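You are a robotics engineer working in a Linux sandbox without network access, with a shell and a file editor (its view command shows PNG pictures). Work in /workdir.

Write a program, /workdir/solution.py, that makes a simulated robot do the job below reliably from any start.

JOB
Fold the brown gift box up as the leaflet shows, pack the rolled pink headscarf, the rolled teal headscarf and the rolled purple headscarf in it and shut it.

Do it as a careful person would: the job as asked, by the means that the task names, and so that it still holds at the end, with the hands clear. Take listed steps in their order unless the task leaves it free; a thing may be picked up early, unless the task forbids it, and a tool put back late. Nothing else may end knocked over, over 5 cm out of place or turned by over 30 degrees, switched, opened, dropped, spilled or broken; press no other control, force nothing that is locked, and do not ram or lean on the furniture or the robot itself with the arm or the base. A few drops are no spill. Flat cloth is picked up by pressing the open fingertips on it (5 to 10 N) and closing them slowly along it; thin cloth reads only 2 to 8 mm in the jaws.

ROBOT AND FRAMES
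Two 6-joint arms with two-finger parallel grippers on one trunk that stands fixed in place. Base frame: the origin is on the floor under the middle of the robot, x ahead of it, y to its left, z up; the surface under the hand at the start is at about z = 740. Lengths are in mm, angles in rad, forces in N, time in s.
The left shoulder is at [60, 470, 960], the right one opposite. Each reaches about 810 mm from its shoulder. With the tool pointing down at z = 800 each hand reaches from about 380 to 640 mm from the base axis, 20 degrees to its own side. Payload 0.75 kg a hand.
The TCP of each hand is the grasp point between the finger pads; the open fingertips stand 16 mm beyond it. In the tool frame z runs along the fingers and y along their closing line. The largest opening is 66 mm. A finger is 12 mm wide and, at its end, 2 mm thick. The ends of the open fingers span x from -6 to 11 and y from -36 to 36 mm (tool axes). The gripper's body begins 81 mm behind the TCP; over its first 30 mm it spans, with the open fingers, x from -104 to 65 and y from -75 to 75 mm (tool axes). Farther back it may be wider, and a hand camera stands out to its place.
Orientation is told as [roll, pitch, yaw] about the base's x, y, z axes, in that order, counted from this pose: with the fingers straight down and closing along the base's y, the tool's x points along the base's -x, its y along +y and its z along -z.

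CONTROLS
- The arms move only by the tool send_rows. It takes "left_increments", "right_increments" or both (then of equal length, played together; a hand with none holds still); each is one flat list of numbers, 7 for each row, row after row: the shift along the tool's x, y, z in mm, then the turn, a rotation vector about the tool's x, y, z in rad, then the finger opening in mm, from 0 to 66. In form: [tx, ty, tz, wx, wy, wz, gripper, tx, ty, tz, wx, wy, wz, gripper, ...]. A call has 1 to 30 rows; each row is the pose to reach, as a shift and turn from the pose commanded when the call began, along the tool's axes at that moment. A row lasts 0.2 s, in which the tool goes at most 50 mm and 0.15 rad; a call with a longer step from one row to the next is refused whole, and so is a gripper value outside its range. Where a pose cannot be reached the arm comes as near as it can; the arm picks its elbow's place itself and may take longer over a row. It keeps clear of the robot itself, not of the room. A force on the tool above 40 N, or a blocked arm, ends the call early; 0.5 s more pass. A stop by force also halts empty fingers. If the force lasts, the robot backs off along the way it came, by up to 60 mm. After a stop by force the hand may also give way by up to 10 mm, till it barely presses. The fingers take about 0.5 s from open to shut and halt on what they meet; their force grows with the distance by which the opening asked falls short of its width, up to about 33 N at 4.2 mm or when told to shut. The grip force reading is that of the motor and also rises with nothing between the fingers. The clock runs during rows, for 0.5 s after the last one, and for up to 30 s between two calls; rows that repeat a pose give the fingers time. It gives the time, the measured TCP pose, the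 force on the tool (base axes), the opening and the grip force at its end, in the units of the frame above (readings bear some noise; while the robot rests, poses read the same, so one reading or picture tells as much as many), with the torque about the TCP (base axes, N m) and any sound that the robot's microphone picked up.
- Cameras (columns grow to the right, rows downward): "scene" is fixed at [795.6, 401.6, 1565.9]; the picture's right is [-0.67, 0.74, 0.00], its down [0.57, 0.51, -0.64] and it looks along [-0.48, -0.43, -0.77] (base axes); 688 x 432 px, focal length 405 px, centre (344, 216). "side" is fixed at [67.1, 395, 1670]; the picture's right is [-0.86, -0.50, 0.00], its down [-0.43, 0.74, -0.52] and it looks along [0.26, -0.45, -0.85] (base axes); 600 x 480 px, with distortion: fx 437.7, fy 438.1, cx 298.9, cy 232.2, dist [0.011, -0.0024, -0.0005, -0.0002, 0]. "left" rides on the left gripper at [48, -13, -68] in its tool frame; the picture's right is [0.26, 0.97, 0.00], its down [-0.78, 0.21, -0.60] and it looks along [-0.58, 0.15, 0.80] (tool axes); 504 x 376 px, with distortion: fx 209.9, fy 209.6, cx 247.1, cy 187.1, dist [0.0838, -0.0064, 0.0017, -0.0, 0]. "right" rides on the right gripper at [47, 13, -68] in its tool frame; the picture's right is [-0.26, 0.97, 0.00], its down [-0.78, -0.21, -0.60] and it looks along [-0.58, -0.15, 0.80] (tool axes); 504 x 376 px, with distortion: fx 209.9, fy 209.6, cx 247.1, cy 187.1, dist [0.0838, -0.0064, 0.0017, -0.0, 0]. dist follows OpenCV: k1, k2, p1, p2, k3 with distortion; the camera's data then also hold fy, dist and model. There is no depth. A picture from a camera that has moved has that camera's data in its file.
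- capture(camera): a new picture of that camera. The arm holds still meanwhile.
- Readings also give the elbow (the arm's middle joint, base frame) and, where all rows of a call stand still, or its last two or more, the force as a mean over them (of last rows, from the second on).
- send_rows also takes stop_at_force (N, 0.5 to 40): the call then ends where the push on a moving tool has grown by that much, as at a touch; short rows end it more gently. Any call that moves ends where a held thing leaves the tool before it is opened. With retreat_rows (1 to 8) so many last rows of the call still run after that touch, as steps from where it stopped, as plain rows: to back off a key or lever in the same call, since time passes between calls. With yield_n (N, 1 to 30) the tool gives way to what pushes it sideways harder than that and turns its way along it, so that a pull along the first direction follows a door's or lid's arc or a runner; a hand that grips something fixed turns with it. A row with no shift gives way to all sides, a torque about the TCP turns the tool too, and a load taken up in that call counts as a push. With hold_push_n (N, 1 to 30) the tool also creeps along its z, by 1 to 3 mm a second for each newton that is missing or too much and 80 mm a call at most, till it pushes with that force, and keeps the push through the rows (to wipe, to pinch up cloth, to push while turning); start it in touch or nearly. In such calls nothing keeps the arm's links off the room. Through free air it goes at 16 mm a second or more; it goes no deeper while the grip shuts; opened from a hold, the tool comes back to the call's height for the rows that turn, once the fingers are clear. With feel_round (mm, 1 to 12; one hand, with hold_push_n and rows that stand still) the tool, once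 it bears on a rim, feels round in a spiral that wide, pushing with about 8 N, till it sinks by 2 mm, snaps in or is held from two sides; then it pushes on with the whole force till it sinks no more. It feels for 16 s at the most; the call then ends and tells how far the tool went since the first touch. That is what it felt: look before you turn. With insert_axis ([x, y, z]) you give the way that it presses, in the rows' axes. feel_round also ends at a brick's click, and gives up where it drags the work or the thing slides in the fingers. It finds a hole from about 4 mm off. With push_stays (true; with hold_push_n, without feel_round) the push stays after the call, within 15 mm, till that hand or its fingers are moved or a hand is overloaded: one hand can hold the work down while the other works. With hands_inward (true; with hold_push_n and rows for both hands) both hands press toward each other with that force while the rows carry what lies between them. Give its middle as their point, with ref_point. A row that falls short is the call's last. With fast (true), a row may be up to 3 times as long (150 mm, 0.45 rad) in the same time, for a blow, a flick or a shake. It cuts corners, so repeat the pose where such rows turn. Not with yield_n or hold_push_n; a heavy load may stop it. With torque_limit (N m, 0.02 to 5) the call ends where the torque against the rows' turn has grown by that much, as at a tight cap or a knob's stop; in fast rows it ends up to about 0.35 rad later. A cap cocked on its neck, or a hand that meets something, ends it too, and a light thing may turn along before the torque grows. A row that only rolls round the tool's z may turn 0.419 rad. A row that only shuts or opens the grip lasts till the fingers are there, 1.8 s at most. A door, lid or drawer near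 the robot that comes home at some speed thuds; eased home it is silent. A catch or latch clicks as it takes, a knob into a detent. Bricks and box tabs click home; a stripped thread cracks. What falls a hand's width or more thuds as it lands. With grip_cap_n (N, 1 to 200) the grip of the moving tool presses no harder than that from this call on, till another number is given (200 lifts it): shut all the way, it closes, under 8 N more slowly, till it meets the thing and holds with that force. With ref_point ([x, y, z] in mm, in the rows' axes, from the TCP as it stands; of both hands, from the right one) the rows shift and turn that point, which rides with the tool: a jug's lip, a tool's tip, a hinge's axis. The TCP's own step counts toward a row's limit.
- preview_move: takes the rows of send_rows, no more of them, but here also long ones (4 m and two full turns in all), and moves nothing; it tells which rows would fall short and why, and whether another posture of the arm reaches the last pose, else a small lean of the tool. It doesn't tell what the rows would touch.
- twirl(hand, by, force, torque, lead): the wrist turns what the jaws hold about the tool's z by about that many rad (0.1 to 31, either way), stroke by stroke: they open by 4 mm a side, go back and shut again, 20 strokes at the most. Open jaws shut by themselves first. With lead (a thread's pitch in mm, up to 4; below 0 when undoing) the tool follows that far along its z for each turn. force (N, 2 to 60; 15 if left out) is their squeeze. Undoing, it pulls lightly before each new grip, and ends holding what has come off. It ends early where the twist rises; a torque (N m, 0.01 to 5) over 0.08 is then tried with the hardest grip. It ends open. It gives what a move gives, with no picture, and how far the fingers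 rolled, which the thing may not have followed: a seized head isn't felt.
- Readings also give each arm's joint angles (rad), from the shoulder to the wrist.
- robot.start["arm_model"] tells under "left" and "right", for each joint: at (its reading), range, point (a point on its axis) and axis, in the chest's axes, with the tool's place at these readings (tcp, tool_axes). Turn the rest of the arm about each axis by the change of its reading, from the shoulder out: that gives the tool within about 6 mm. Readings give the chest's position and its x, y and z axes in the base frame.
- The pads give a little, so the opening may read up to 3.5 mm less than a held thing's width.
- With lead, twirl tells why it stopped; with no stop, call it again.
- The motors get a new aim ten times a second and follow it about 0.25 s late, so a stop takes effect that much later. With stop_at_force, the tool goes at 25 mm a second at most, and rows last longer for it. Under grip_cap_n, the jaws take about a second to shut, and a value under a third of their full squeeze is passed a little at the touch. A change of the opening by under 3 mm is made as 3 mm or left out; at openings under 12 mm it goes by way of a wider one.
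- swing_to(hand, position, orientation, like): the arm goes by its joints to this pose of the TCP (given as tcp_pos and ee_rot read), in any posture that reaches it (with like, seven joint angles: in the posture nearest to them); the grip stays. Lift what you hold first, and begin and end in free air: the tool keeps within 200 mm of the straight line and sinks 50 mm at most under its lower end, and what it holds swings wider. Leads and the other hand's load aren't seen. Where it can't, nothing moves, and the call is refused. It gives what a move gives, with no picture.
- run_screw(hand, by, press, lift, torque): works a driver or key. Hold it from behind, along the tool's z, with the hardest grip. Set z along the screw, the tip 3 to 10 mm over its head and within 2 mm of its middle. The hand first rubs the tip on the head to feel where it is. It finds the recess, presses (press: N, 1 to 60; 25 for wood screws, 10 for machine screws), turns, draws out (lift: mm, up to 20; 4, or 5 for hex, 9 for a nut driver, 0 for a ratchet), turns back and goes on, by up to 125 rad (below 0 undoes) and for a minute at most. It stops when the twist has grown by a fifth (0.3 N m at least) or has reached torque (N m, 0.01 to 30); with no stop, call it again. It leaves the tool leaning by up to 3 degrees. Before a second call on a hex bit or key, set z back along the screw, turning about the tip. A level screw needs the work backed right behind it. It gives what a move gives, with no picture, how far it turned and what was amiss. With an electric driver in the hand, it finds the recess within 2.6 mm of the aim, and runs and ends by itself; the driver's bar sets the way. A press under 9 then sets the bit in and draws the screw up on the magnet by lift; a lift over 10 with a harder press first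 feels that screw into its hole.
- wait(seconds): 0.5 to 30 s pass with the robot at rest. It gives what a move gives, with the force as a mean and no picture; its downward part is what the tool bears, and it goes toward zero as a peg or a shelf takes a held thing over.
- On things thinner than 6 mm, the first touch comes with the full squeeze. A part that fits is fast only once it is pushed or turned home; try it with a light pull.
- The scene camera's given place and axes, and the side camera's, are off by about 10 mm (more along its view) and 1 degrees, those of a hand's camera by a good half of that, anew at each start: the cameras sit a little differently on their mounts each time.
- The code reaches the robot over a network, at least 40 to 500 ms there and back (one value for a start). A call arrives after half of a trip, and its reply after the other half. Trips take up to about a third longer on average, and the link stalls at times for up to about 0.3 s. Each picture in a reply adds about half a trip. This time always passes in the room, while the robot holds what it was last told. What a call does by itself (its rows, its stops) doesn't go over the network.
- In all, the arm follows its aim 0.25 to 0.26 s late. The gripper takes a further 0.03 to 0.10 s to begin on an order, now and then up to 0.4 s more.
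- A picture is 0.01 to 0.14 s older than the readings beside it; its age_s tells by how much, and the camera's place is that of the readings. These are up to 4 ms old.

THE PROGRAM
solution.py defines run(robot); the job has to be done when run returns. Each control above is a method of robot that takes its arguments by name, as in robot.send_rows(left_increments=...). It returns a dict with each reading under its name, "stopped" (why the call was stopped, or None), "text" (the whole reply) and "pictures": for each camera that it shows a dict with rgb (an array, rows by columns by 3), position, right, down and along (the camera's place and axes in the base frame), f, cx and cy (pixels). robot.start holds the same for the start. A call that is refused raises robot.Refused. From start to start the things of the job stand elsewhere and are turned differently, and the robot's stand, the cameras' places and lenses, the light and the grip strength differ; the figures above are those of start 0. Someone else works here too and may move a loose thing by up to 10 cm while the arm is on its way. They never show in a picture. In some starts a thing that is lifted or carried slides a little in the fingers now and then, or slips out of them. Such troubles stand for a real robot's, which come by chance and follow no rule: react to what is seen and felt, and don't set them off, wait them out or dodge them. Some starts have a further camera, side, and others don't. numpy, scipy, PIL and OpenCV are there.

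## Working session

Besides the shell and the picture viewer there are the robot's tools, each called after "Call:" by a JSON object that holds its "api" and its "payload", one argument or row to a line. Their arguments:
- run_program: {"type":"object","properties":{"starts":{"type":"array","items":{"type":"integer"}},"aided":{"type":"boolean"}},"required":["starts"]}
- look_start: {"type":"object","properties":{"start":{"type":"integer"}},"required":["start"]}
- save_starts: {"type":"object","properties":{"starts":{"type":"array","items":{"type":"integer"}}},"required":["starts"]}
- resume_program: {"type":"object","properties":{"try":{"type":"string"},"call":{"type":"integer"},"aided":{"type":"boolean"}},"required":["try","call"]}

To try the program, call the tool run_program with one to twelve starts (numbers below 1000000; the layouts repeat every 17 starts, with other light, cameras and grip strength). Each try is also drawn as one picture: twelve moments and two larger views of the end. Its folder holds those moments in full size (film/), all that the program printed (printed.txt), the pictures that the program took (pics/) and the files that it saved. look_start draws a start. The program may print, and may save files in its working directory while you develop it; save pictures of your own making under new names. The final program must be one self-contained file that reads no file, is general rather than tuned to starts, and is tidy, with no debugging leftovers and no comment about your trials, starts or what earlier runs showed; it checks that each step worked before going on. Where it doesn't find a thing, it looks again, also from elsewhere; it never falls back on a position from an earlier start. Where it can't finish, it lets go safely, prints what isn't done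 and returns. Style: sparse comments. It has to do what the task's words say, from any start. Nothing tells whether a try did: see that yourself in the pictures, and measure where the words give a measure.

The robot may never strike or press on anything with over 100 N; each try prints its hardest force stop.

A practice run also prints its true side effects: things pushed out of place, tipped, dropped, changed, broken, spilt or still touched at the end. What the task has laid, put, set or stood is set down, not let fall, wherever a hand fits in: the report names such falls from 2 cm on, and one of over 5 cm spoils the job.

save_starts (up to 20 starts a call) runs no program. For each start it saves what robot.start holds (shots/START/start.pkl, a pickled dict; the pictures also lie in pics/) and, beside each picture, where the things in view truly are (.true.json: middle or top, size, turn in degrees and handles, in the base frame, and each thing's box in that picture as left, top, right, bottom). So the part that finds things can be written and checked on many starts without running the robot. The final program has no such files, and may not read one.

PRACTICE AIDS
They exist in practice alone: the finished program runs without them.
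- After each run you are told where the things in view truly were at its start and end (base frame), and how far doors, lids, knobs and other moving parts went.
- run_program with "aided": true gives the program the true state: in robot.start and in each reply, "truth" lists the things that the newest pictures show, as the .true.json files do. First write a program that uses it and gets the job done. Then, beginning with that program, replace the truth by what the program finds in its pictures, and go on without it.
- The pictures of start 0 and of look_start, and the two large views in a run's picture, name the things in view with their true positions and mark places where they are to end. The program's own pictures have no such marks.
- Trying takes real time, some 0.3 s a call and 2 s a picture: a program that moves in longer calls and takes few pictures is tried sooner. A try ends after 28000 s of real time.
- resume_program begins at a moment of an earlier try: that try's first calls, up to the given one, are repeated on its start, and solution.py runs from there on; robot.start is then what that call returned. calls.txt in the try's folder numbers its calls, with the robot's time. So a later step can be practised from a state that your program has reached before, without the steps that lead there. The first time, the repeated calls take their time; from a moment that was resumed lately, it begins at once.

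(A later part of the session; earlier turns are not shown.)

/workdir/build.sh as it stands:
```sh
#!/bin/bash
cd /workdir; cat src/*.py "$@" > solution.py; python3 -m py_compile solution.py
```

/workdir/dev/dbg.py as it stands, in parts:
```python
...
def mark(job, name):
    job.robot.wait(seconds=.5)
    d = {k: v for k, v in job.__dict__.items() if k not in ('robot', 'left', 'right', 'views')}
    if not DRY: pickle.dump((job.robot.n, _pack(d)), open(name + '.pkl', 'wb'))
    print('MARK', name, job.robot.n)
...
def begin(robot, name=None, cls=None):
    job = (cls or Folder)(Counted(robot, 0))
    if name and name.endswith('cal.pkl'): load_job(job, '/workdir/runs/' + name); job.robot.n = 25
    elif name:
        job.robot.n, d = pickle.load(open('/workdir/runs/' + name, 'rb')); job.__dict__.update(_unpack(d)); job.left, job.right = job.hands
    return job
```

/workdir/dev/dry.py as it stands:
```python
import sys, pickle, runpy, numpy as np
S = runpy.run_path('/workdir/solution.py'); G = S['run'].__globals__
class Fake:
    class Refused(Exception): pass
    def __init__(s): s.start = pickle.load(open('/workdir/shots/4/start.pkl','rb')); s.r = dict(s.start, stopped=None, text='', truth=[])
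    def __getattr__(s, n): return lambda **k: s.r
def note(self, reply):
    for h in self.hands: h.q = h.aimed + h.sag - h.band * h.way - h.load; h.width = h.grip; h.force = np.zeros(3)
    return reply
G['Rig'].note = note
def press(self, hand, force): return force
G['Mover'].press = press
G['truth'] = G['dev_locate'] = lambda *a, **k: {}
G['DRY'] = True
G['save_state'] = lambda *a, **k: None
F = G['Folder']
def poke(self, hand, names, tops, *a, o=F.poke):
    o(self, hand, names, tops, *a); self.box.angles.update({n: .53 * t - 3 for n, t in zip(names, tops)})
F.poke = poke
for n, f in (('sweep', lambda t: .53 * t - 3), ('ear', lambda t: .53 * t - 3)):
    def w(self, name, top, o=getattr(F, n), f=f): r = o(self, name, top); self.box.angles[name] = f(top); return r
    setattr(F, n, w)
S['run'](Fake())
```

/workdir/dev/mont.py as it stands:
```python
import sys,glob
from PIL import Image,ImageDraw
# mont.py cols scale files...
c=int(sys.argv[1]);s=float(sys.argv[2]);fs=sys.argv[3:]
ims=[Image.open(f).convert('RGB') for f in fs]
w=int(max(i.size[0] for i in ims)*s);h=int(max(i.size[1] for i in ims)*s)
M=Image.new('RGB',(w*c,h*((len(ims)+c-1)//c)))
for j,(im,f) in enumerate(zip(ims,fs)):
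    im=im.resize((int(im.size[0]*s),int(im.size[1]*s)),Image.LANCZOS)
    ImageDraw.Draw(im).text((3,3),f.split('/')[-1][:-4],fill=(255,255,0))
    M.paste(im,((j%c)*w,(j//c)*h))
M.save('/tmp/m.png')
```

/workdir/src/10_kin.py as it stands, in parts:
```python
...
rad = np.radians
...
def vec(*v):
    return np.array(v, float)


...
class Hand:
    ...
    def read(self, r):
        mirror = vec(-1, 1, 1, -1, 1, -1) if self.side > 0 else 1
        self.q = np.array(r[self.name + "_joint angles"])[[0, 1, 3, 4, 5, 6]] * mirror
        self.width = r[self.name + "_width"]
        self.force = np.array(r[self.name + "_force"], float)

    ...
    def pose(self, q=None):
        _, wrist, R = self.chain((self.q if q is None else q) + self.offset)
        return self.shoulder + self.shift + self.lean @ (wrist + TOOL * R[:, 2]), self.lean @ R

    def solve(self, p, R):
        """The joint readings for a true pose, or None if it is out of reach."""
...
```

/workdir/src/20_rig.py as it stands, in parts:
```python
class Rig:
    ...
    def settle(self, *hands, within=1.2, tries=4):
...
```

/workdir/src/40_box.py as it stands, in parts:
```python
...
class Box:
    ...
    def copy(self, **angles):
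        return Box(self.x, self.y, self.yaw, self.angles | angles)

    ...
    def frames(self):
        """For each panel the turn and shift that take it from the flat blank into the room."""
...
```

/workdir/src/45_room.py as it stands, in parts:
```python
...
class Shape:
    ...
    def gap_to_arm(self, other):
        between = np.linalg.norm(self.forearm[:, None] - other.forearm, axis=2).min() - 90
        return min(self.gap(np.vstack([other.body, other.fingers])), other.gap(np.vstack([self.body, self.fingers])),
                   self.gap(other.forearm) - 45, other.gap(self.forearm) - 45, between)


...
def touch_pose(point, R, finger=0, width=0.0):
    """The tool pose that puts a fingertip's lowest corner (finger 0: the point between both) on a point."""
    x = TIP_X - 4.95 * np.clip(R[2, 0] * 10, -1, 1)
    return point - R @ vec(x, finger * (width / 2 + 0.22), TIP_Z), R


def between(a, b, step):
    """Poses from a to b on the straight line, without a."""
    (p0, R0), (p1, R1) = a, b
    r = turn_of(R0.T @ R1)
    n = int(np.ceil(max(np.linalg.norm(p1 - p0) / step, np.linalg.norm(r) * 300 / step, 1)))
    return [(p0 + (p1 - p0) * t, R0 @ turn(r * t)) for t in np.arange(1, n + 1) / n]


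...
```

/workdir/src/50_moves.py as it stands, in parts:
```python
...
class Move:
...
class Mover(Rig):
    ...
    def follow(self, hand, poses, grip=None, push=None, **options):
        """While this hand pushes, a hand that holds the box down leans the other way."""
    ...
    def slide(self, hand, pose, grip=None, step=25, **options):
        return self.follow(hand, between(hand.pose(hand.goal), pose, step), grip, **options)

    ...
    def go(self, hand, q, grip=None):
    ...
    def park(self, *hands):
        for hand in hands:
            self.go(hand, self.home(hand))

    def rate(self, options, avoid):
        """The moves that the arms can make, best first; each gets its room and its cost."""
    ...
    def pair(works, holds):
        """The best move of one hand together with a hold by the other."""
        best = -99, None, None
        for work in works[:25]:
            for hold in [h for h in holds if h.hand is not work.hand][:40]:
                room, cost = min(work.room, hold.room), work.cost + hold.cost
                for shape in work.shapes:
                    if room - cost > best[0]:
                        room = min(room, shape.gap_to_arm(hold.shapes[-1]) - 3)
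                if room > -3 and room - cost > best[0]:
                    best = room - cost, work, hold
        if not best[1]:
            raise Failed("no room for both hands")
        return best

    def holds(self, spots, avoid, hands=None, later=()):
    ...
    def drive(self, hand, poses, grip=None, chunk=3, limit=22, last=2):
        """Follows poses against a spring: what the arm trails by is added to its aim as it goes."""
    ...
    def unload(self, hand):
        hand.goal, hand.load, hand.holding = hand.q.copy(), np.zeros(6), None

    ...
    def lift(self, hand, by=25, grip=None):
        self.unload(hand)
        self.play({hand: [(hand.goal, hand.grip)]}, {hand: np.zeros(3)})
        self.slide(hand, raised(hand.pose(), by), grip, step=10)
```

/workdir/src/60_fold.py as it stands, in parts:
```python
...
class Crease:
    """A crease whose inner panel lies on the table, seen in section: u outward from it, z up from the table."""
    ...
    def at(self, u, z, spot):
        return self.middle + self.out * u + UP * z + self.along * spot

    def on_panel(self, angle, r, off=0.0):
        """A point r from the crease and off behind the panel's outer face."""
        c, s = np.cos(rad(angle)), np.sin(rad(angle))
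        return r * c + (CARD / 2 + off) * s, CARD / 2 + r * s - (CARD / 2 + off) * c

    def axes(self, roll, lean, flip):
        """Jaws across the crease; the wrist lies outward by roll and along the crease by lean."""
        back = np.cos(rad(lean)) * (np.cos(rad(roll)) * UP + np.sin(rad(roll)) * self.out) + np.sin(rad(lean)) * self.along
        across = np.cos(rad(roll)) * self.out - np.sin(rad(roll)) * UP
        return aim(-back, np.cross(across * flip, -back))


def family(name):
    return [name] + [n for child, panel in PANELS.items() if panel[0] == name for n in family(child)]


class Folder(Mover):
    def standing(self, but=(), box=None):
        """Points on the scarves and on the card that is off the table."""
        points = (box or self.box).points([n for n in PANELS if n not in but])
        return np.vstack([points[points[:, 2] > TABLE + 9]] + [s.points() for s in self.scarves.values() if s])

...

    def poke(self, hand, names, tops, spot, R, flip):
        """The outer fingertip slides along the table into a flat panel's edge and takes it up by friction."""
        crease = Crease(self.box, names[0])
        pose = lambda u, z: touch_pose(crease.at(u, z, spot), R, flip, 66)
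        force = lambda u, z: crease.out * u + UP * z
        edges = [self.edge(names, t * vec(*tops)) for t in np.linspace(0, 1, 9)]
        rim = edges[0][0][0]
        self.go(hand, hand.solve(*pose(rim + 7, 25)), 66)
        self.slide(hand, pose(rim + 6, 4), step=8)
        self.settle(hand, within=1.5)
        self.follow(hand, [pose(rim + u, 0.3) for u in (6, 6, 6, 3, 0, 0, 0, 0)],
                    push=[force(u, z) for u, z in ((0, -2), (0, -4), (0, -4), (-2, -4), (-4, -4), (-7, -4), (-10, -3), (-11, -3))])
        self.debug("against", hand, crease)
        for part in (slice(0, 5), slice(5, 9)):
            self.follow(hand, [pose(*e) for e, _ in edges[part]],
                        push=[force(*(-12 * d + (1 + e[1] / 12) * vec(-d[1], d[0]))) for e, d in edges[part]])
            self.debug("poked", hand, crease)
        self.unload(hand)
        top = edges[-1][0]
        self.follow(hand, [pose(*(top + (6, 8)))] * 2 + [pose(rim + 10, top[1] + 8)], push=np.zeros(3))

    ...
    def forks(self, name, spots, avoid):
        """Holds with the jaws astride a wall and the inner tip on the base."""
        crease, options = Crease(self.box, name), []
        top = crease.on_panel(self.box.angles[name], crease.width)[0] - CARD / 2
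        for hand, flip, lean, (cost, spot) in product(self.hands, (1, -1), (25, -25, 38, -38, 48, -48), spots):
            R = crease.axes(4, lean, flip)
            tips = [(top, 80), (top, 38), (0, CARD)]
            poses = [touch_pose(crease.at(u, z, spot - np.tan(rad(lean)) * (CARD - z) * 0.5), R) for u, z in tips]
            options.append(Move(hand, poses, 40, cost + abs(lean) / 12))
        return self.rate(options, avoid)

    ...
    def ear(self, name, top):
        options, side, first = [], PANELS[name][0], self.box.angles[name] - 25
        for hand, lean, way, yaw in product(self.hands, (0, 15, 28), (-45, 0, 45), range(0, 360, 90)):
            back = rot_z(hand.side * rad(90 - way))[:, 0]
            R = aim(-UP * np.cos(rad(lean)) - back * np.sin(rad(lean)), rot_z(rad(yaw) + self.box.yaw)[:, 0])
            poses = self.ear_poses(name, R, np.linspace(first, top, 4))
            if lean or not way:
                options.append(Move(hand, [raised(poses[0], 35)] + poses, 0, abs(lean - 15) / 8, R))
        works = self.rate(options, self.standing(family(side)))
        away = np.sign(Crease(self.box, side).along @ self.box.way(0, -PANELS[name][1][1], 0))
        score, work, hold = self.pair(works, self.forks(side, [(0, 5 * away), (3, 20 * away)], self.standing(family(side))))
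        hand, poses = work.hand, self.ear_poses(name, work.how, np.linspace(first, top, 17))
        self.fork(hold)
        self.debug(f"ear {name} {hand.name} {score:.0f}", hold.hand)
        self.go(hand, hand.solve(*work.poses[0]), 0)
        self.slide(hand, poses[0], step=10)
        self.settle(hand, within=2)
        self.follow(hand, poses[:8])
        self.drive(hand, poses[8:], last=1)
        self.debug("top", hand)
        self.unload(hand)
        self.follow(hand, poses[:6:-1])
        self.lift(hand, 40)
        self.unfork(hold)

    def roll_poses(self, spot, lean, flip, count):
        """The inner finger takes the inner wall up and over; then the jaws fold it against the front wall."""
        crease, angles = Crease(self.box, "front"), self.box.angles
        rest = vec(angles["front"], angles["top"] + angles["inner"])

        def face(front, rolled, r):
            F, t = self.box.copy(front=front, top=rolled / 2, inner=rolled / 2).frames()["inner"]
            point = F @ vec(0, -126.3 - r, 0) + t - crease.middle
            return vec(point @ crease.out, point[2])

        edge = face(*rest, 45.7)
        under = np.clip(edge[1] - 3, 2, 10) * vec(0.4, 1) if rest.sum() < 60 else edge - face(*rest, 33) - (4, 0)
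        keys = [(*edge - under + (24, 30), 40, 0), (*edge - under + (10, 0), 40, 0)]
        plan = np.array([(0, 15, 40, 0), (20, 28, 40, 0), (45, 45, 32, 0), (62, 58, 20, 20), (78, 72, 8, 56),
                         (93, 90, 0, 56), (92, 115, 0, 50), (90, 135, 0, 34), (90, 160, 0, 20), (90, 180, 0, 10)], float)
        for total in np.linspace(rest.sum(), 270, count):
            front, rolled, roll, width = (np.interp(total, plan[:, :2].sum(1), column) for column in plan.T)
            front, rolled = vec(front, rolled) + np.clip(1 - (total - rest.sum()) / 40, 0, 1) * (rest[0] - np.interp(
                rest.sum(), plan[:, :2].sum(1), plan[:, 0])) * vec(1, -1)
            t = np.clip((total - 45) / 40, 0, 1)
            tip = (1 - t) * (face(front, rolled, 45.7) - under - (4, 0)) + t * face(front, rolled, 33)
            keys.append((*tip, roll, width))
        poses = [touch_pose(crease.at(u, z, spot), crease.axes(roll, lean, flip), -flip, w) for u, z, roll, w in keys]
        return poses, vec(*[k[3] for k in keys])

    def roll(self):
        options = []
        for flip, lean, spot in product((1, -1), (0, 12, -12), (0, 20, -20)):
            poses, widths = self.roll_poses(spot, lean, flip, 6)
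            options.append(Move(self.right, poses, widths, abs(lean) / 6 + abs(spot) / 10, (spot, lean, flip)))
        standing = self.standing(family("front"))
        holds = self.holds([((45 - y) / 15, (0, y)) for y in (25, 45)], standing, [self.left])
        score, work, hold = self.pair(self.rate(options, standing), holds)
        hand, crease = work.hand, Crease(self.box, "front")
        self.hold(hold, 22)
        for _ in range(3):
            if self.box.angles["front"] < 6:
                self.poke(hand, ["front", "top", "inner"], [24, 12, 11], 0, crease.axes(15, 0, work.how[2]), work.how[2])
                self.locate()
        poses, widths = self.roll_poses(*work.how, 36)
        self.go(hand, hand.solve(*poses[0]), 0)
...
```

```bash
cd /workdir && cut -c1-200 runs/023_start4/printed.txt | head -36; cd runs/023_start4/pics; ls *left.png | tail -12 | tr '\n' ' '; python3 /workdir/dev/mont.py 3 1 $(ls *left.png | tail -9)
```

```text
dragged 352.8374669036093 -35.251851847486805 3.515732995198062
sweep side+ right [41. 28.  1. 13.] 15 w35.8 F[-0.8  0.8 23.2] [346.0, -32.0, 741.0] 4.0  {}
against tips [-17.4  15.5  47.5   1. ] w66.1 F[14.2  1.7  3.9] [346.0, -32.0, 741.0] 4.0  {}
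poked tips [-20.   27.8  44.7  12.4] w66.1 F[18.7  2.3 -2.2] [345.0, -33.0, 741.0] 3.0  {'side+': 13.5}
poked tips [-28.6  43.8  36.2  28.3] w66.1 F[16.2  1.5  0.8] [344.0, -34.0, 741.0] 2.0  {'side+': 35.4}
top tips [-92.3  32.9 -26.1  25.8] w66.1 F[ 3.1 -1.6  6.5] [343.0, -34.0, 741.0] 2.0  {'side+': 137.4, 'front ear+': -5.8, 'back ear+': -5.7}
dragged 383.03746986360875 -32.65185236783305 4.112201948738895
sweep side- right [-41. -38.   1.   7.] 2 w35.8 F[ 0.4  0.5 22.6] [377.0, -30.0, 741.0] 4.0  {'side+': 74.1, 'back ear+': -1.0, 'front ear+': -1.0}
against tips [-18.6   9.2  47.5   1.7] w66.1 F[-14.1  -5.4   7.8] [377.0, -30.0, 741.0] 4.0  {}
poked tips [-22.1  24.2  44.   16.8] w66.1 F[-11.5  -0.1  -3.5] [378.0, -30.0, 741.0] 5.0  {'side-': 18.0}
poked tips [-29.2  37.8  37.   31.1] w66.1 F[-12.4  -2.3   2. ] [378.0, -30.0, 741.0] 5.0  {'side-': 38.9}
top tips [-93.6  30.6 -27.2  26.5] w66.1 F[-6.3  1.   6.7] [378.0, -30.0, 741.0] 5.0  {'side-': 141.4, 'front ear-': -14.0, 'back ear-': -14.0}
MARK sides 143
ear front ear- right 8 w7.0 F[ 1.1  1.1 19.5] [383.0, -29.0, 741.0] 5.0  {'side-': 76.0, 'back ear-': -0.8, 'front ear-': -0.8}
top w0.0 F[3.3 1.  0.4] [382.0, -29.0, 741.0] 6.0  {'front ear-': 152.8}
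ear front ear+ right 8 w8.1 F[ 0.8 -1.1 17.1] [388.0, -27.0, 741.0] 6.0  {'side+': 75.4, 'front ear-': 80.5}
top w0.0 F[-2.3 -0.6  0.5] [388.0, -27.0, 741.0] 6.0  {'front ear+': 151.2}
ear back ear- left 5 w6.4 F[-1.7 -2.9 23.5] [388.0, -29.0, 742.0] 5.0  {'side-': 77.4, 'front ear-': 42.0, 'side+': 74.3, 'front ear+': 78.9}
top w0.0 F[-0.5  2.8 -0.9] [389.0, -29.0, 742.0] 5.0  {'back ear-': 159.2}
ear back ear+ left 10 w7.3 F[ 2.5  1.3 20.4] [388.0, -28.0, 742.0] 4.0  {'side+': 75.4, 'back ear-': 83.9, 'side-': 76.3}
top w0.0 F[-3.2  2.4  0.8] [388.0, -28.0, 742.0] 4.0  {'back ear+': 155.1, 'front ear-': 52.2}
MARK ears 239
against tips [35.2 17.1 99.6  0.2] w66.1 F[ -0.2 -12.5   5.6] [384.0, -29.0, 741.0] 4.0  {'back ear+': 80.2}
poked tips [27.8 51.9 92.  34.4] w66.1 F[  1.3 -11.1   1.6] [384.0, -29.0, 741.0] 4.0  {'inner': 13.0, 'top': 13.7, 'front': 7.5}
poked tips [-10.6  75.   53.3  56.7] w66.1 F[-0.9 -1.2 -1.6] [384.0, -29.0, 741.0] 4.0  {'front': 0.2, 'top': 7.0, 'inner': -1.5}
against tips [33.3 17.4 97.6  0.5] w66.1 F[ -1.4 -11.2   4.2] [384.0, -29.0, 741.0] 4.0  {}
poked tips [20.6 54.6 84.7 36.5] w66.1 F[ 1.1 -7.8 -0.1] [384.0, -29.0, 741.0] 4.0  {'inner': 11.2, 'top': 25.4, 'front': 7.0}
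poked tips [ 3.2 73.7 67.3 56. ] w66.1 F[ 0.9 -5.2  0.2] [384.0, -29.0, 741.0] 3.0  {'inner': 12.6, 'top': 28.7, 'front': 22.6, 'side-': 74.8}
against tips [26.5 17.7 90.8  0.6] w66.1 F[-2.6 -8.3  2.5] [383.0, -29.0, 741.0] 3.0  {'inner': 1.1, 'top': 11.4, 'front': 4.6, 'front ear-': 54.6, 'side-': 72.1}
poked tips [10.7 52.8 74.6 34.4] w66.1 F[ 0.9 -2.8 -3. ] [383.0, -29.0, 741.0] 3.0  {'inner': 5.3, 'top': 18.3, 'front': 21.8}
poked tips [-2.1 72.1 62.  54.4] w66.1 F[ 1.1 -1.2 -4.1] [383.0, -29.0, 741.0] 3.0  {'inner': 7.5, 'top': 21.8, 'front': 31.6, 'front ear-': 58.1, 'side-': 70.6}
roll [ 0  0 -1] 9 tips [61.  63.7 61.3 63.4] w0.0 F[-2.  -4.2 -0.8] [383.0, -29.0, 741.0] 3.0  {'inner': 9.6, 'top': 25.0}
14 tips [32.8 78.3 38.1 75.4] w5.6 F[-3.2 -4.4  1.7] [383.0, -29.0, 741.0] 3.0  {'front': 54.7, 'front ear-': 73.6, 'side-': 69.1}
18 tips [ 2.3 79.7 30.3 71.2] w28.8 F[-1.6 -4.   3.2] [383.0, -29.0, 741.0] 3.0  {'inner': 7.1, 'top': 21.5, 'front': 79.8, 'front ear+': 86.0, 'front ear-': 85.4, 'side+': 72.5}
22 tips [-24.7  71.6  32.   65.1] w56.6 F[-1.6 -4.5  4.2] [383.0, -29.0, 741.0] 3.0  {'top': 27.7, 'inner': 9.7, 'front': 98.1, 'front ear+': 120.2, 'front ear-': 114.8, 'side+': 70.6}
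26 tips [-39.4  57.4  16.5  57.4] w55.4 F[-5.4 -9.5 11. ] [383.0, -29.0, 741.0] 3.0  {'top': 50.0, 'inner': 11.1, 'front': 105.7, 'front ear+': 148.8, 'front ear-': 146.1, 'side+': 68.0}
290_left.png 302_left.png 314_left.png 321_left.png 324_left.png 327_left.png 330_left.png 333_left.png 336_left.png 339_left.png 342_left.png 352_left.png 
```

View /tmp/m.png

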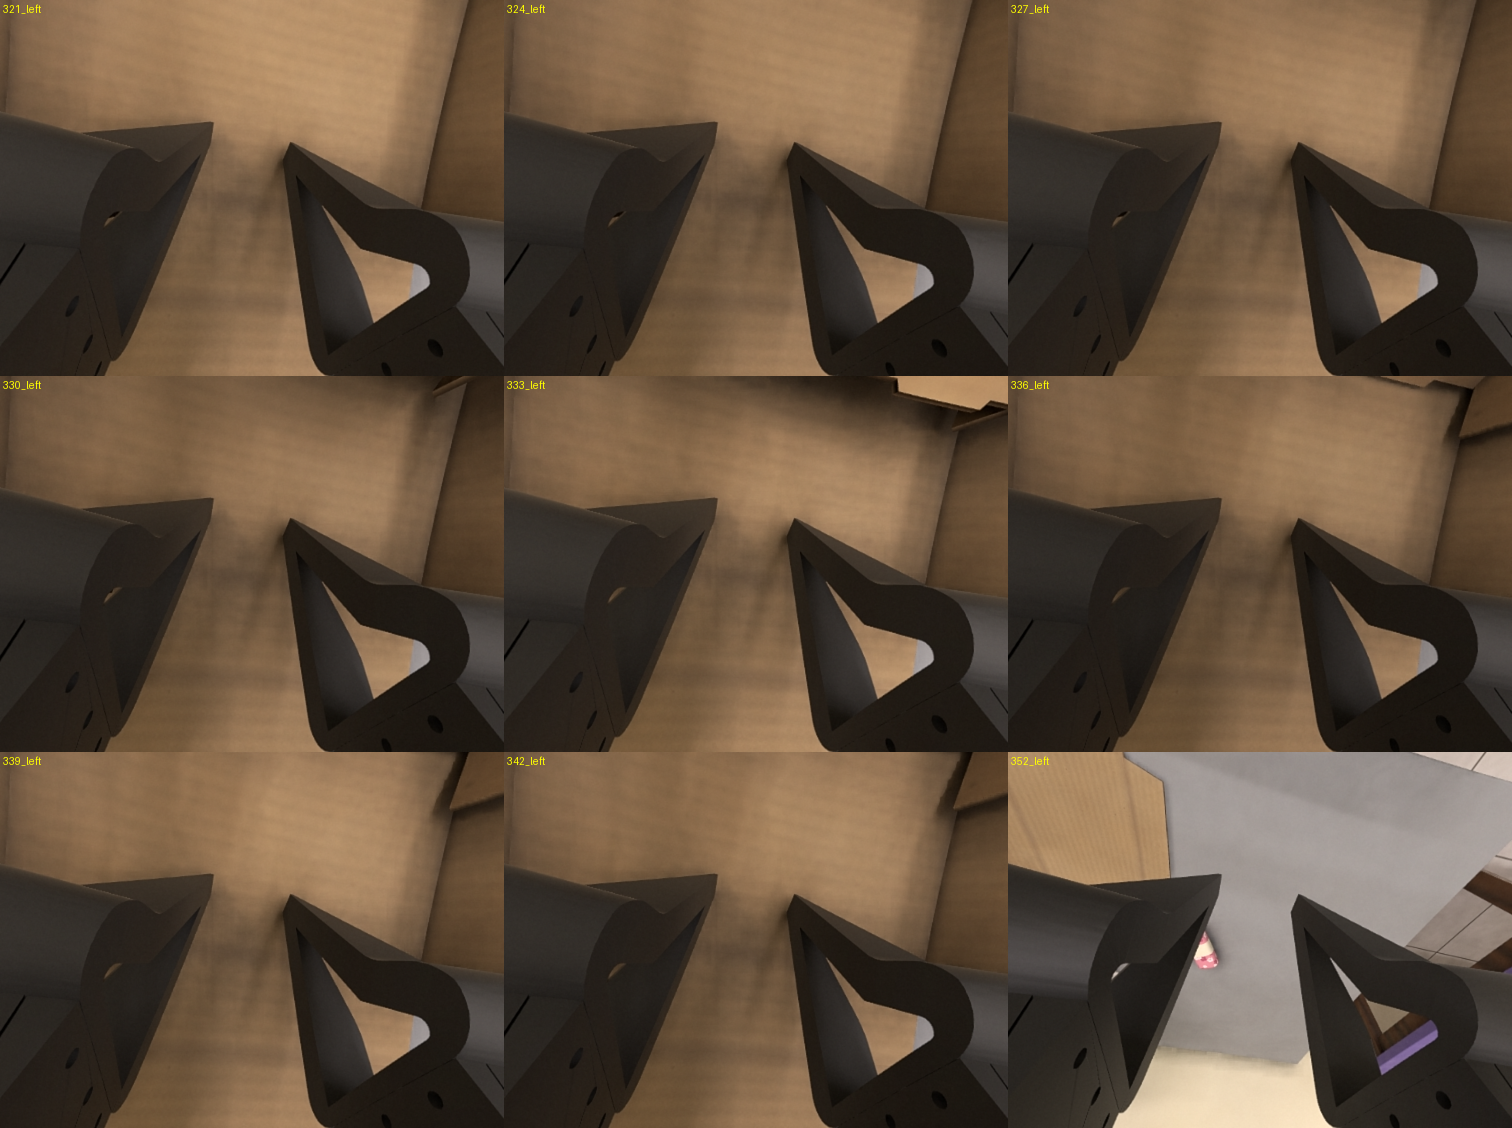

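```bash
cd /workdir
python3 - <<'E'
s=open('src/60_fold.py').read()
s=s.replace("""self.forks(side, [(0, 5 * away), (3, 20 * away)], self.standing(family(side))))""","""self.forks(side, [(0, 5 * away), (3, 20 * away), (2, -10 * away)], avoid))""")
s=s.replace("""        works = self.rate(options, self.standing(family(side)))
        away""","""        avoid = self.standing([side, name])
        works = self.rate(options, avoid)
        away""")
s=s.replace("""        self.drive(hand, poses[8:], last=1)
        self.debug("top", hand)
""","""        self.drive(hand, poses[8:], last=1)
        self.debug("top", hand)
        if DWELL:
            self.robot.wait(seconds=DWELL); self.debug("held", hand)
""")
open('src/60_fold.py','w').write(s)
E
cat > dev/exp.py <<'E'
DWELL = 0
def run(robot):
    global DWELL
    job = begin(robot, '023_start4/sides.pkl')
    for DWELL in (0, 0, 30):
        job.locate(); job.ear('front ear+', 130); job.debug('rest', cams=('scene', 'right', 'left'))
E
./build.sh dev/dbg.py dev/exp.py && python3 dev/dry.py | grep -v "^above\|^against\|^poked\|^top\|^[0-9]"
```

```text
ear front ear+ right 10 w7.0 F[0. 0. 0.] None None  {}
rest None None  {}
ear front ear+ right 10 w7.0 F[0. 0. 0.] None None  {}
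rest None None  {}
ear front ear+ right 10 w7.0 F[0. 0. 0.] None None  {}
held w0.0 F[0. 0. 0.] None None  {}
rest None None  {}
```

Call:
{"api": "resume_program", "payload": {
  "try": "023_start4",
  "call": 143,
  "aided": true
}}

```text
start 4: the program ran to its end; ended at 325 s after 84 calls; force stops 0; side effects: none; picture: runs/024_start4/film.png
truly, at the start (base frame, mm): brown gift box middle [401.0, -42.0, 741.0], turned 0.0 degrees; rolled pink headscarf middle [529.0, 325.0, 752.0], turned 117.0 degrees; brown gift box inside top [401.0, -40.0, 743.0], turned 0.0 degrees; rolled teal headscarf middle [333.0, -296.0, 752.0], turned -114.0 degrees; rolled purple headscarf middle [509.0, -291.0, 752.0], turned -111.0 degrees; brown gift box left back ear middle [280.0, 53.0, 741.0], turned to 0.0 degrees (shut 90.0, open 0.0); brown gift box left lid wing middle [290.0, 147.0, 741.0], turned to 0.0 degrees (shut 90.0, open 0.0); brown gift box inner wall middle [401.0, -192.0, 741.0], turned to -0.0 degrees (shut 90.0, open 0.0); brown gift box wall top middle [401.0, -165.0, 741.0], turned to -0.0 degrees (shut 90.0, open 0.0); brown gift box left side middle [280.0, -42.0, 741.0], turned to 0.0 degrees (shut 90.0, open 0.0); brown gift box front wall middle [401.0, -137.0, 741.0], turned to -0.0 degrees (shut 90.0, open 0.0); brown gift box back wall middle [401.0, 54.0, 741.0], turned to -0.0 degrees (shut 90.0, open 0.0); brown gift box left front ear middle [281.0, -139.0, 741.0], turned to -0.0 degrees (shut 90.0, open 0.0); brown gift box lid middle [400.0, 145.0, 741.0], turned to -0.0 degrees (shut 90.0, open 0.0); brown gift box lid flap middle [400.0, 231.0, 741.0], turned to 0.0 degrees (shut 90.0, open 0.0); brown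 gift box right front ear middle [522.0, -139.0, 741.0], turned to -0.0 degrees (shut 90.0, open 0.0)
truly, at the end (base frame, mm): brown gift box middle [371.0, -28.0, 741.0], turned 5.0 degrees; rolled pink headscarf middle [529.0, 325.0, 752.0], turned 117.0 degrees; brown gift box inside top [371.0, -26.0, 743.0], turned 5.0 degrees; rolled teal headscarf middle [333.0, -296.0, 752.0], turned -114.0 degrees; rolled purple headscarf middle [509.0, -291.0, 752.0], turned -111.0 degrees; brown gift box right front ear middle [455.0, -99.0, 772.0], turned to 68.3 degrees (shut 90.0, open 0.0); brown gift box right side middle [474.0, -18.0, 765.0], turned to 74.5 degrees (shut 90.0, open 0.0); brown gift box right back ear middle [465.0, 77.0, 764.0], turned to -1.0 degrees (shut 90.0, open 0.0); brown gift box front wall middle [380.0, -123.0, 742.0], turned to 0.0 degrees (shut 90.0, open 0.0); brown gift box wall top middle [383.0, -150.0, 742.0], turned to -0.0 degrees (shut 90.0, open 0.0); brown gift box inner wall middle [385.0, -177.0, 742.0], turned to -0.0 degrees (shut 90.0, open 0.0); brown gift box back wall middle [362.0, 68.0, 742.0], turned to 0.0 degrees (shut 90.0, open 0.0); brown gift box right lid wing middle [463.0, 171.0, 742.0], turned to 0.1 degrees (shut 90.0, open 0.0); brown gift box left front ear middle [278.0, -134.0, 765.0], turned to -0.8 degrees (shut 90.0, open 0.0); brown gift box left side middle [270.0, -37.0, 765.0], turned to 76.6 degrees (shut 90.0, open 0.0); brown gift box lid middle [354.0, 158.0, 741.0], turned to -0.0 degrees (shut 90.0, open 0.0)
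truly, parts that move: brown gift box left back ear turns from 90 (shut) to 0 (open) degrees: 0 at the start, -14 to 0.1 on the way, -0.8 at the end; brown gift box left lid wing turns from 90 (shut) to 0 (open) degrees: 0 at the start, 0 to 0.1 on the way, 0.1 at the end; brown gift box inner wall turns from 90 (shut) to 0 (open) degrees: -0 at the start, -0 to -0 on the way, -0 at the end; brown gift box wall top turns from 90 (shut) to 0 (open) degrees: -0 at the start, -0 to -0 on the way, -0 at the end; brown gift box left side turns from 90 (shut) to 0 (open) degrees: 0 at the start, 0 to 141.4 on the way, 76.6 at the end; brown gift box front wall turns from 90 (shut) to 0 (open) degrees: -0 at the start, -0 to -0 on the way, 0 at the end; brown gift box back wall turns from 90 (shut) to 0 (open) degrees: -0 at the start, -0 to -0 on the way, 0 at the end; brown gift box left front ear turns from 90 (shut) to 0 (open) degrees: -0 at the start, -14 to -0 on the way, -0.8 at the end
ear front ear+ right 10 w6.4 F[-1.2  1.7 18.9] [378.0, -29.0, 741.0] 5.0  {'side+': 76.7, 'side-': 76.9, 'front ear-': -0.8, 'back ear-': -0.8}
top w0.0 F[-4.1 -1.6  0.6] [378.0, -29.0, 741.0] 5.0  {'front ear+': 124.4}
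rest [376.0, -29.0, 742.0] 6.0  {'front ear+': 64.4, 'side+': 73.4}
ear front ear+ right 12 w6.7 F[ 1.3 -2.1 20.8] [374.0, -28.0, 741.0] 5.0  {'side+': 76.9}
top w0.0 F[ 3.9  2.3 -1. ] [374.0, -29.0, 741.0] 5.0  {'front ear+': 123.7}
rest [372.0, -28.0, 742.0] 5.0  {'front ear+': 67.9, 'side+': 74.2}
ear front ear+ right 13 w7.0 F[-3.1  3.6 21.3] [374.0, -28.0, 741.0] 5.0  {'side+': 77.4}
top w0.0 F[-2.8 -2.2  0.4] [374.0, -28.0, 741.0] 5.0  {'front ear+': 117.3}
held w0.0 F[-2.8 -2.2  0.4] [375.0, -28.0, 741.0] 5.0  {'front ear+': 119.2}
rest [371.0, -28.0, 741.0] 5.0  {'front ear+': 68.3, 'side+': 74.5}
```

```bash
cd /workdir
python3 - <<'E'
s=open('src/60_fold.py').read()
s=s.replace("""        if DWELL:
            self.robot.wait(seconds=DWELL); self.debug("held", hand)
""","")
a=s.index("    def roll_poses(")
s=s[:a]+'''    def roll_poses(self, spot, lean, flip, count):
        """The inner finger takes the inner wall up and over; then the jaws fold it against the front wall."""
        crease, angles = Crease(self.box, "front"), self.box.angles
        rest = vec(angles["front"], angles["top"] + angles["inner"])

        def face(front, rolled, r):
            F, t = self.box.copy(front=front, top=rolled * 0.54, inner=rolled * 0.46).frames()["inner"]
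            point = F @ vec(0, -126.3 - r, 0) + t - crease.middle
            return vec(point @ crease.out, point[2])

        edge = face(*rest, 45.7)
        under = np.clip(edge[1] - 3, 2, 9) * vec(0.4, 1) if rest.sum() < 60 else edge - face(*rest, 37) - (4, 0)
        keys = [(*edge - under + (24, 30), 40, 0), (*edge - under + (10, 0), 40, 0)]
        plan = vec((0, 5), (35, 15), (53, 26), (61, 42), (62, 62), (62, 80), (64, 92), (72, 100), (82, 115), (88, 140), (90, 180))
        along = lambda total: vec(*(np.interp(total, plan.sum(1), column) for column in plan.T))
        for total in np.linspace(rest.sum(), 270, count):
            front, rolled = along(total) + np.clip(1 - (total - rest.sum()) / 50, 0, 1) * (rest - along(rest.sum()))
            t = np.clip((total - 45) / 40, 0, 1)
            tip = (1 - t) * (face(front, rolled, 45.7) - under - (4, 0)) + t * face(front, rolled, np.interp(total, (180, 240), (38, 34)))
            across = crease.on_panel(front, 36, np.interp(total, (130, 160), (12, 0))) - tip
            roll = np.clip(np.degrees(np.arctan2(-across[1], across[0])), 0, 40) if total > 130 else 40
            width = across @ (np.cos(rad(roll)), -np.sin(rad(roll))) if total > 130 else np.interp(total, (85, 120), (0, 60))
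            keys.append((*tip, roll, width))
        poses = [touch_pose(crease.at(u, z, spot), crease.axes(roll, lean, flip), -flip, w) for u, z, roll, w in keys]
        return poses, vec(*[k[3] for k in keys])

    def roll(self):
        options, chain = [], ["front", "top", "inner"]
        for flip, lean, spot in product((1, -1), (0, 12, -12), (0, 20, -20)):
            poses, widths = self.roll_poses(spot, lean, flip, 8)
            options.append(Move(self.right, poses, widths, abs(lean) / 6 + abs(spot) / 10, (spot, lean, flip)))
        standing = self.standing(family("front"))
        holds = self.holds([((45 - y) / 15, (0, y)) for y in (25, 45)], standing, [self.left])
        score, work, hold = self.pair(self.rate(options, standing), holds)
        hand, crease = work.hand, Crease(self.box, "front")
        self.hold(hold, 22)
        for _ in range(3):
            if self.edge(chain, [self.box.angles[n] for n in chain])[0][1] < 11:
                self.poke(hand, chain, [22, 18, 12], 0, crease.axes(15, 0, work.how[2]), work.how[2], 7)
                self.locate()
        poses, widths = self.roll_poses(*work.how, 40)
        self.go(hand, hand.solve(*poses[0]), 0)
        self.slide(hand, poses[1], step=8)
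        self.settle(hand, within=1.5)
        self.follow(hand, between(poses[1], poses[2], 5) + poses[3:10])
        self.debug(f"roll {np.round(work.how)} {score:.0f}", hand, crease)
        for i in range(10, 42, 4):
            self.drive(hand, poses[i:i + 4], widths[i:i + 4], chunk=4, last=0)
            self.debug(str(i + 4), hand, crease, ("scene", "right"))
        self.follow(hand, poses[-1:] * 6, 6)
        self.debug("squeezed " + self.heard, hand, crease, ("scene", "right"))
        self.unload(hand)
        self.follow(hand, [hand.pose()] * 3, 30)
        self.lift(hand, 60)
        self.lift(hold.hand, 25)
'''
s=s.replace("def poke(self, hand, names, tops, spot, R, flip):","def poke(self, hand, names, tops, spot, R, flip, shove=12):")
s=s.replace("(-7, -4), (-10, -3), (-11, -3))","(-7, -4), (1 - shove, -3), (-shove, -3))").replace("(-12 * d +","(-shove * d +")
s=s.replace("""        self.debug("against", hand, crease)\n""","")
s=s.replace("""        for part in (slice(0, 5), slice(5, 9)):
            self.follow(hand, [pose(*e) for e, _ in edges[part]],
                        push=[force(*(-shove * d + (1 + e[1] / 12) * vec(-d[1], d[0]))) for e, d in edges[part]])
            self.debug("poked", hand, crease)
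""","""        self.follow(hand, [pose(*e) for e, _ in edges],
                    push=[force(*(-shove * d + (1 + 150 * e[1] / rim ** 2) * vec(-d[1], d[0]))) for e, d in edges])
        self.debug("poked", hand, crease)
""")
open('src/60_fold.py','w').write(s)
E
cat > dev/exp.py <<'E'
def run(robot):
    job = begin(robot, '023_start4/sides.pkl')
    for name in ('front ear-', 'front ear+', 'back ear-', 'back ear+'):
        job.locate(); job.ear(name, 154 if 'front' in name else 165)
    job.locate(); mark(job, 'ears')
    job.roll()
    job.park(job.right, job.left); job.locate(); job.debug('end'); mark(job, 'rolled')
E
./build.sh dev/dbg.py dev/exp.py && python3 dev/dry.py | grep -v "^above\|^against\|^poked\|^top"
```

```text
Traceback (most recent call last):
  File "/workdir/dev/dry.py", line 23, in <module>
    S['run'](Fake())
    ~~~~~~~~^^^^^^^^
  File "/workdir/solution.py", line 1133, in run
    job.locate(); job.ear(name, 154 if 'front' in name else 165)
                  ~~~~~~~^^^^^^^^^^^^^^^^^^^^^^^^^^^^^^^^^^^^^^^
  File "/workdir/dev/dry.py", line 21, in w
    def w(self, name, top, o=getattr(F, n), f=f): r = o(self, name, top); self.box.angles[name] = f(top); return r
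                                                      ~^^^^^^^^^^^^^^^^^
  File "/workdir/solution.py", line 936, in ear
    score, work, hold = self.pair(works, self.forks(side, [(0, 5 * away), (3, 20 * away), (2, -10 * away)], avoid))
                        ~~~~~~~~~^^^^^^^^^^^^^^^^^^^^^^^^^^^^^^^^^^^^^^^^^^^^^^^^^^^^^^^^^^^^^^^^^^^^^^^^^^^^^^^^^^
  File "/workdir/solution.py", line 703, in pair
    raise Failed("no room for both hands")
<run_path>.Failed: no room for both hands
```

```bash
cd /workdir && python3 - <<'E'
s=open('src/60_fold.py').read()
s=s.replace("(1, -1), (25, -25, 38, -38, 48, -48), spots):","(1, -1), (12, -12, 22, -22, 32, -32, 44, -44), spots):")
s=s.replace("product(self.hands, (0, 15, 28), (-45, 0, 45), range(0, 360, 90))","product(self.hands, (0, 15, 28, 42), (-45, -20, 0, 20, 45), range(0, 360, 90))")
s=s.replace("[(0, 5 * away), (3, 20 * away), (2, -10 * away)]","[(0, 5 * away), (2, 20 * away), (2, -10 * away)]")
open('src/60_fold.py','w').write(s)
s=open('src/50_moves.py').read()
a=s.index("        best = -99, None, None\n"); b=s.index("        if not best[1]:")
s=s[:a]+'''        best = -99, None, None
        hope = lambda pair: min(m.room for m in pair) - sum(m.cost for m in pair)
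        pairs = sorted((p for p in product(works, holds) if p[0].hand is not p[1].hand), key=hope, reverse=True)
        for work, hold in pairs[:6000]:
            room, cost = min(work.room, hold.room), work.cost + hold.cost
            if room - cost <= best[0]:
                break
            for shape in work.shapes[::-1]:
                if room > -3 and room - cost > best[0]:
                    room = min(room, shape.gap_to_arm(hold.shapes[-1]) - 3)
            if room > -3 and room - cost > best[0]:
                best = room - cost, work, hold
'''+s[b:]
open('src/50_moves.py','w').write(s)
E
./build.sh dev/dbg.py dev/exp.py && time python3 dev/dry.py | grep -v "^above\|^against\|^poked\|^top"
```

```text
ear front ear- right -0 w7.0 F[0. 0. 0.] None None  {}
ear front ear+ right 16 w7.0 F[0. 0. 0.] None None  {}
ear back ear- left 2 w7.0 F[0. 0. 0.] None None  {}
ear back ear+ left 16 w7.0 F[0. 0. 0.] None None  {}
MARK ears 213
roll [ 0  0 -1] 9 tips [54.8 72.2 55.2 71.9] w0.0 F[0. 0. 0.] None None  {}
14 tips [30.2 86.1 36.4 80.8] w7.7 F[0. 0. 0.] None None  {}
18 tips [ 7.9 85.5 48.  51.9] w51.9 F[0. 0. 0.] None None  {}
22 tips [-7.8 75.5 34.6 39.9] w54.9 F[0. 0. 0.] None None  {}
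26 tips [-23.4  62.3  14.4  34.4] w46.5 F[0. 0. 0.] None None  {}
30 tips [-33.7  46.4   8.   36.6] w42.4 F[0. 0. 0.] None None  {}
34 tips [-31.8  31.1   4.4  31.1] w35.7 F[0. 0. 0.] None None  {}
38 tips [-21.9  20.4   2.7  20.4] w24.1 F[0. 0. 0.] None None  {}
42 tips [-8.2 14.6  1.9 14.6] w9.7 F[0. 0. 0.] None None  {}
squeezed  tips [-6.4 14.6  0.1 14.6] w6.0 F[0. 0. 0.] None None  {}
end None None  {}
MARK rolled 261
real	0m2.917s
user	0m2.883s
sys	0m0.130s
```

Call:
{"api": "resume_program", "payload": {
  "try": "023_start4",
  "call": 143,
  "aided": true
}}

```text
start 4: the program ran to its end; ended at 412 s after 179 calls; force stops 0; side effects: none; picture: runs/025_start4/film.png
truly, at the start (base frame, mm): brown gift box middle [401.0, -42.0, 741.0], turned 0.0 degrees; rolled pink headscarf middle [529.0, 325.0, 752.0], turned 117.0 degrees; brown gift box inside top [401.0, -40.0, 743.0], turned 0.0 degrees; rolled teal headscarf middle [333.0, -296.0, 752.0], turned -114.0 degrees; rolled purple headscarf middle [509.0, -291.0, 752.0], turned -111.0 degrees; brown gift box left back ear middle [280.0, 53.0, 741.0], turned to 0.0 degrees (shut 90.0, open 0.0); brown gift box left lid wing middle [290.0, 147.0, 741.0], turned to 0.0 degrees (shut 90.0, open 0.0); brown gift box inner wall middle [401.0, -192.0, 741.0], turned to -0.0 degrees (shut 90.0, open 0.0); brown gift box wall top middle [401.0, -165.0, 741.0], turned to -0.0 degrees (shut 90.0, open 0.0); brown gift box left side middle [280.0, -42.0, 741.0], turned to 0.0 degrees (shut 90.0, open 0.0); brown gift box front wall middle [401.0, -137.0, 741.0], turned to -0.0 degrees (shut 90.0, open 0.0); brown gift box back wall middle [401.0, 54.0, 741.0], turned to -0.0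 degrees (shut 90.0, open 0.0); brown gift box left front ear middle [281.0, -139.0, 741.0], turned to -0.0 degrees (shut 90.0, open 0.0); brown gift box lid middle [400.0, 145.0, 741.0], turned to -0.0 degrees (shut 90.0, open 0.0); brown gift box lid flap middle [400.0, 231.0, 741.0], turned to 0.0 degrees (shut 90.0, open 0.0); brown gift box right front ear middle [522.0, -139.0, 741.0], turned to -0.0 degrees (shut 90.0, open 0.0)
truly, at the end (base frame, mm): brown gift box middle [378.0, -25.0, 742.0], turned 6.0 degrees; rolled pink headscarf middle [529.0, 325.0, 752.0], turned 117.0 degrees; brown gift box inside top [378.0, -24.0, 743.0], turned 6.0 degrees; rolled teal headscarf middle [333.0, -296.0, 752.0], turned -114.0 degrees; rolled purple headscarf middle [509.0, -291.0, 752.0], turned -111.0 degrees; brown gift box lid flap middle [348.0, 245.0, 742.0], turned to 0.0 degrees (shut 90.0, open 0.0); brown gift box lid middle [357.0, 160.0, 742.0], turned to -0.1 degrees (shut 90.0, open 0.0); brown gift box left lid wing middle [248.0, 150.0, 742.0], turned to 0.1 degrees (shut 90.0, open 0.0); brown gift box wall top middle [388.0, -118.0, 785.0], turned to 79.5 degrees (shut 90.0, open 0.0); brown gift box inner wall middle [386.0, -98.0, 802.0], turned to 1.5 degrees (shut 90.0, open 0.0); brown gift box left front ear middle [303.0, -98.0, 777.0], turned to 98.4 degrees (shut 90.0, open 0.0); brown gift box front wall middle [387.0, -109.0, 762.0], turned to 59.2 degrees (shut 90.0, open 0.0); brown gift box right lid wing middle [466.0, 175.0, 742.0], turned to 0.1 degrees (shut 90.0, open 0.0); brown gift box back wall middle [367.0, 70.0, 742.0], turned to 0.1 degrees (shut 90.0, open 0.0); brown gift box left side middle [270.0, -37.0, 763.0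], turned to 61.0 degrees (shut 90.0, open 0.0); brown gift box left back ear middle [286.0, 34.0, 776.0], turned to 88.0 degrees (shut 90.0, open 0.0)
truly, parts that move: brown gift box left back ear turns from 90 (shut) to 0 (open) degrees: 0 at the start, -0.8 to 164.4 on the way, 88 at the end; brown gift box left lid wing turns from 90 (shut) to 0 (open) degrees: 0 at the start, 0 to 0.1 on the way, 0.1 at the end; brown gift box inner wall turns from 90 (shut) to 0 (open) degrees: -0 at the start, -0.8 to 11.4 on the way, 1.5 at the end; brown gift box wall top turns from 90 (shut) to 0 (open) degrees: -0 at the start, -1.2 to 139.7 on the way, 79.5 at the end; brown gift box left side turns from 90 (shut) to 0 (open) degrees: 0 at the start, 0 to 91.9 on the way, 61 at the end; brown gift box front wall turns from 90 (shut) to 0 (open) degrees: -0 at the start, -0 to 110.2 on the way, 59.2 at the end; brown gift box back wall turns from 90 (shut) to 0 (open) degrees: -0 at the start, -0 to 0.1 on the way, 0.1 at the end; brown gift box left front ear turns from 90 (shut) to 0 (open) degrees: -0 at the start, -0.8 to 170.5 on the way, 98.4 at the end
  {'front ear+': 146.7}
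ear back ear- left 16 w8.4 F[ 1.6  0.8 18.6] [381.0, -26.0, 741.0] 7.0  {'side+': 74.4, 'front ear+': 77.3}
top w0.0 F[ 0.3  0.4 -0.8] [380.0, -26.0, 741.0] 7.0  {'back ear-': 164.4}
ear back ear+ left 11 w7.8 F[-4.4 -1.5 20.1] [381.0, -25.0, 741.0] 7.0  {'side+': 77.0, 'back ear-': 88.1}
top w0.0 F[-0.9  0.1 -0.9] [381.0, -25.0, 741.0] 7.0  {'back ear+': 155.5}
MARK ears 243
poked tips [ 3.5 72.3 67.8 55.1] w66.1 F[ 1.3 -1.5 -2.6] [378.0, -26.0, 741.0] 6.0  {'back ear+': 82.6, 'side+': 74.7}
poked tips [18.  70.4 82.5 54.1] w66.1 F[ 1.3 -6.3 -1. ] [378.0, -26.0, 741.0] 6.0  {'inner': 11.4, 'top': 12.6, 'front': 20.7}
poked tips [15.3 72.4 79.8 55.8] w66.1 F[ 1.7 -3.6 -2.6] [378.0, -26.0, 741.0] 6.0  {'inner': 8.0, 'top': 9.2, 'front': 27.7}
roll [ 0  0 -1] 9 tips [70.  61.2 70.4 60.9] w0.0 F[-2.6 -4.6 -0.9] [378.0, -26.0, 741.0] 6.0  {'front': 34.6}
14 tips [42.6 82.  42.9 81.7] w0.0 F[ 0.4 -1.4 -2.6] [378.0, -26.0, 741.0] 6.0  {'front': 55.5, 'front ear-': 77.3, 'side-': 74.5}
18 tips [13.1 88.6 42.9 63.4] w38.6 F[-1.7 -3.7  2.1] [378.0, -26.0, 741.0] 6.0  {'inner': 6.3, 'top': 7.1, 'front': 76.8, 'front ear+': 84.7, 'front ear-': 84.8, 'side+': 71.7, 'side-': 72.3}
22 tips [-5.1 80.3 38.3 43.8] w56.3 F[-2.7 -3.7  1.1] [378.0, -26.0, 741.0] 6.0  {'front': 90.4, 'front ear+': 91.5, 'front ear-': 91.4}
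26 tips [-14.4  68.   23.3  36.4] w48.7 F[-2.3 -6.5  2.8] [378.0, -26.0, 741.0] 6.0  {'top': 9.8, 'front': 99.3, 'front ear+': 125.1, 'front ear-': 125.8, 'side+': 70.1, 'side-': 70.5}
30 tips [-31.6  54.7   9.6  42. ] w42.6 F[-0.9 -5.6  7.6] [378.0, -26.0, 741.0] 6.0  {'top': 48.1, 'inner': 10.3, 'front': 106.6, 'front ear+': 149.5, 'front ear-': 148.4, 'side+': 66.8, 'side-': 66.5}
34 tips [-35.5  40.7   1.3  40.1] w36.4 F[ 3.9  0.4 10.6] [378.0, -26.0, 741.0] 6.0  {'top': 89.1, 'front': 110.2, 'inner': 7.9, 'front ear+': 166.9, 'front ear-': 166.9, 'side+': 62.1, 'side-': 62.2}
38 tips [-33.1  25.7  -6.4  25.4] w26.3 F[ 1.1  1.9 16. ] [378.0, -26.0, 741.0] 6.0  {'top': 120.5, 'front': 105.2, 'front ear-': 170.5, 'front ear+': 170.5, 'side+': 60.7, 'side-': 60.9}
42 tips [-23.7  27.4  -3.4  26.9] w19.9 F[-0.4  2.  14.5] [378.0, -26.0, 741.0] 6.0  {'top': 138.9, 'front': 95.6, 'inner': 0.1, 'front ear-': 167.7, 'front ear+': 167.7}
squeezed  tips [-22.1  27.3  -2.1  27. ] w19.6 F[-6.1 -3.  25. ] [378.0, -26.0, 741.0] 6.0  {}
end [378.0, -25.0, 742.0] 6.0  {'top': 79.5, 'inner': 1.5, 'front ear-': 98.4, 'front': 59.2}
MARK rolled 322
```

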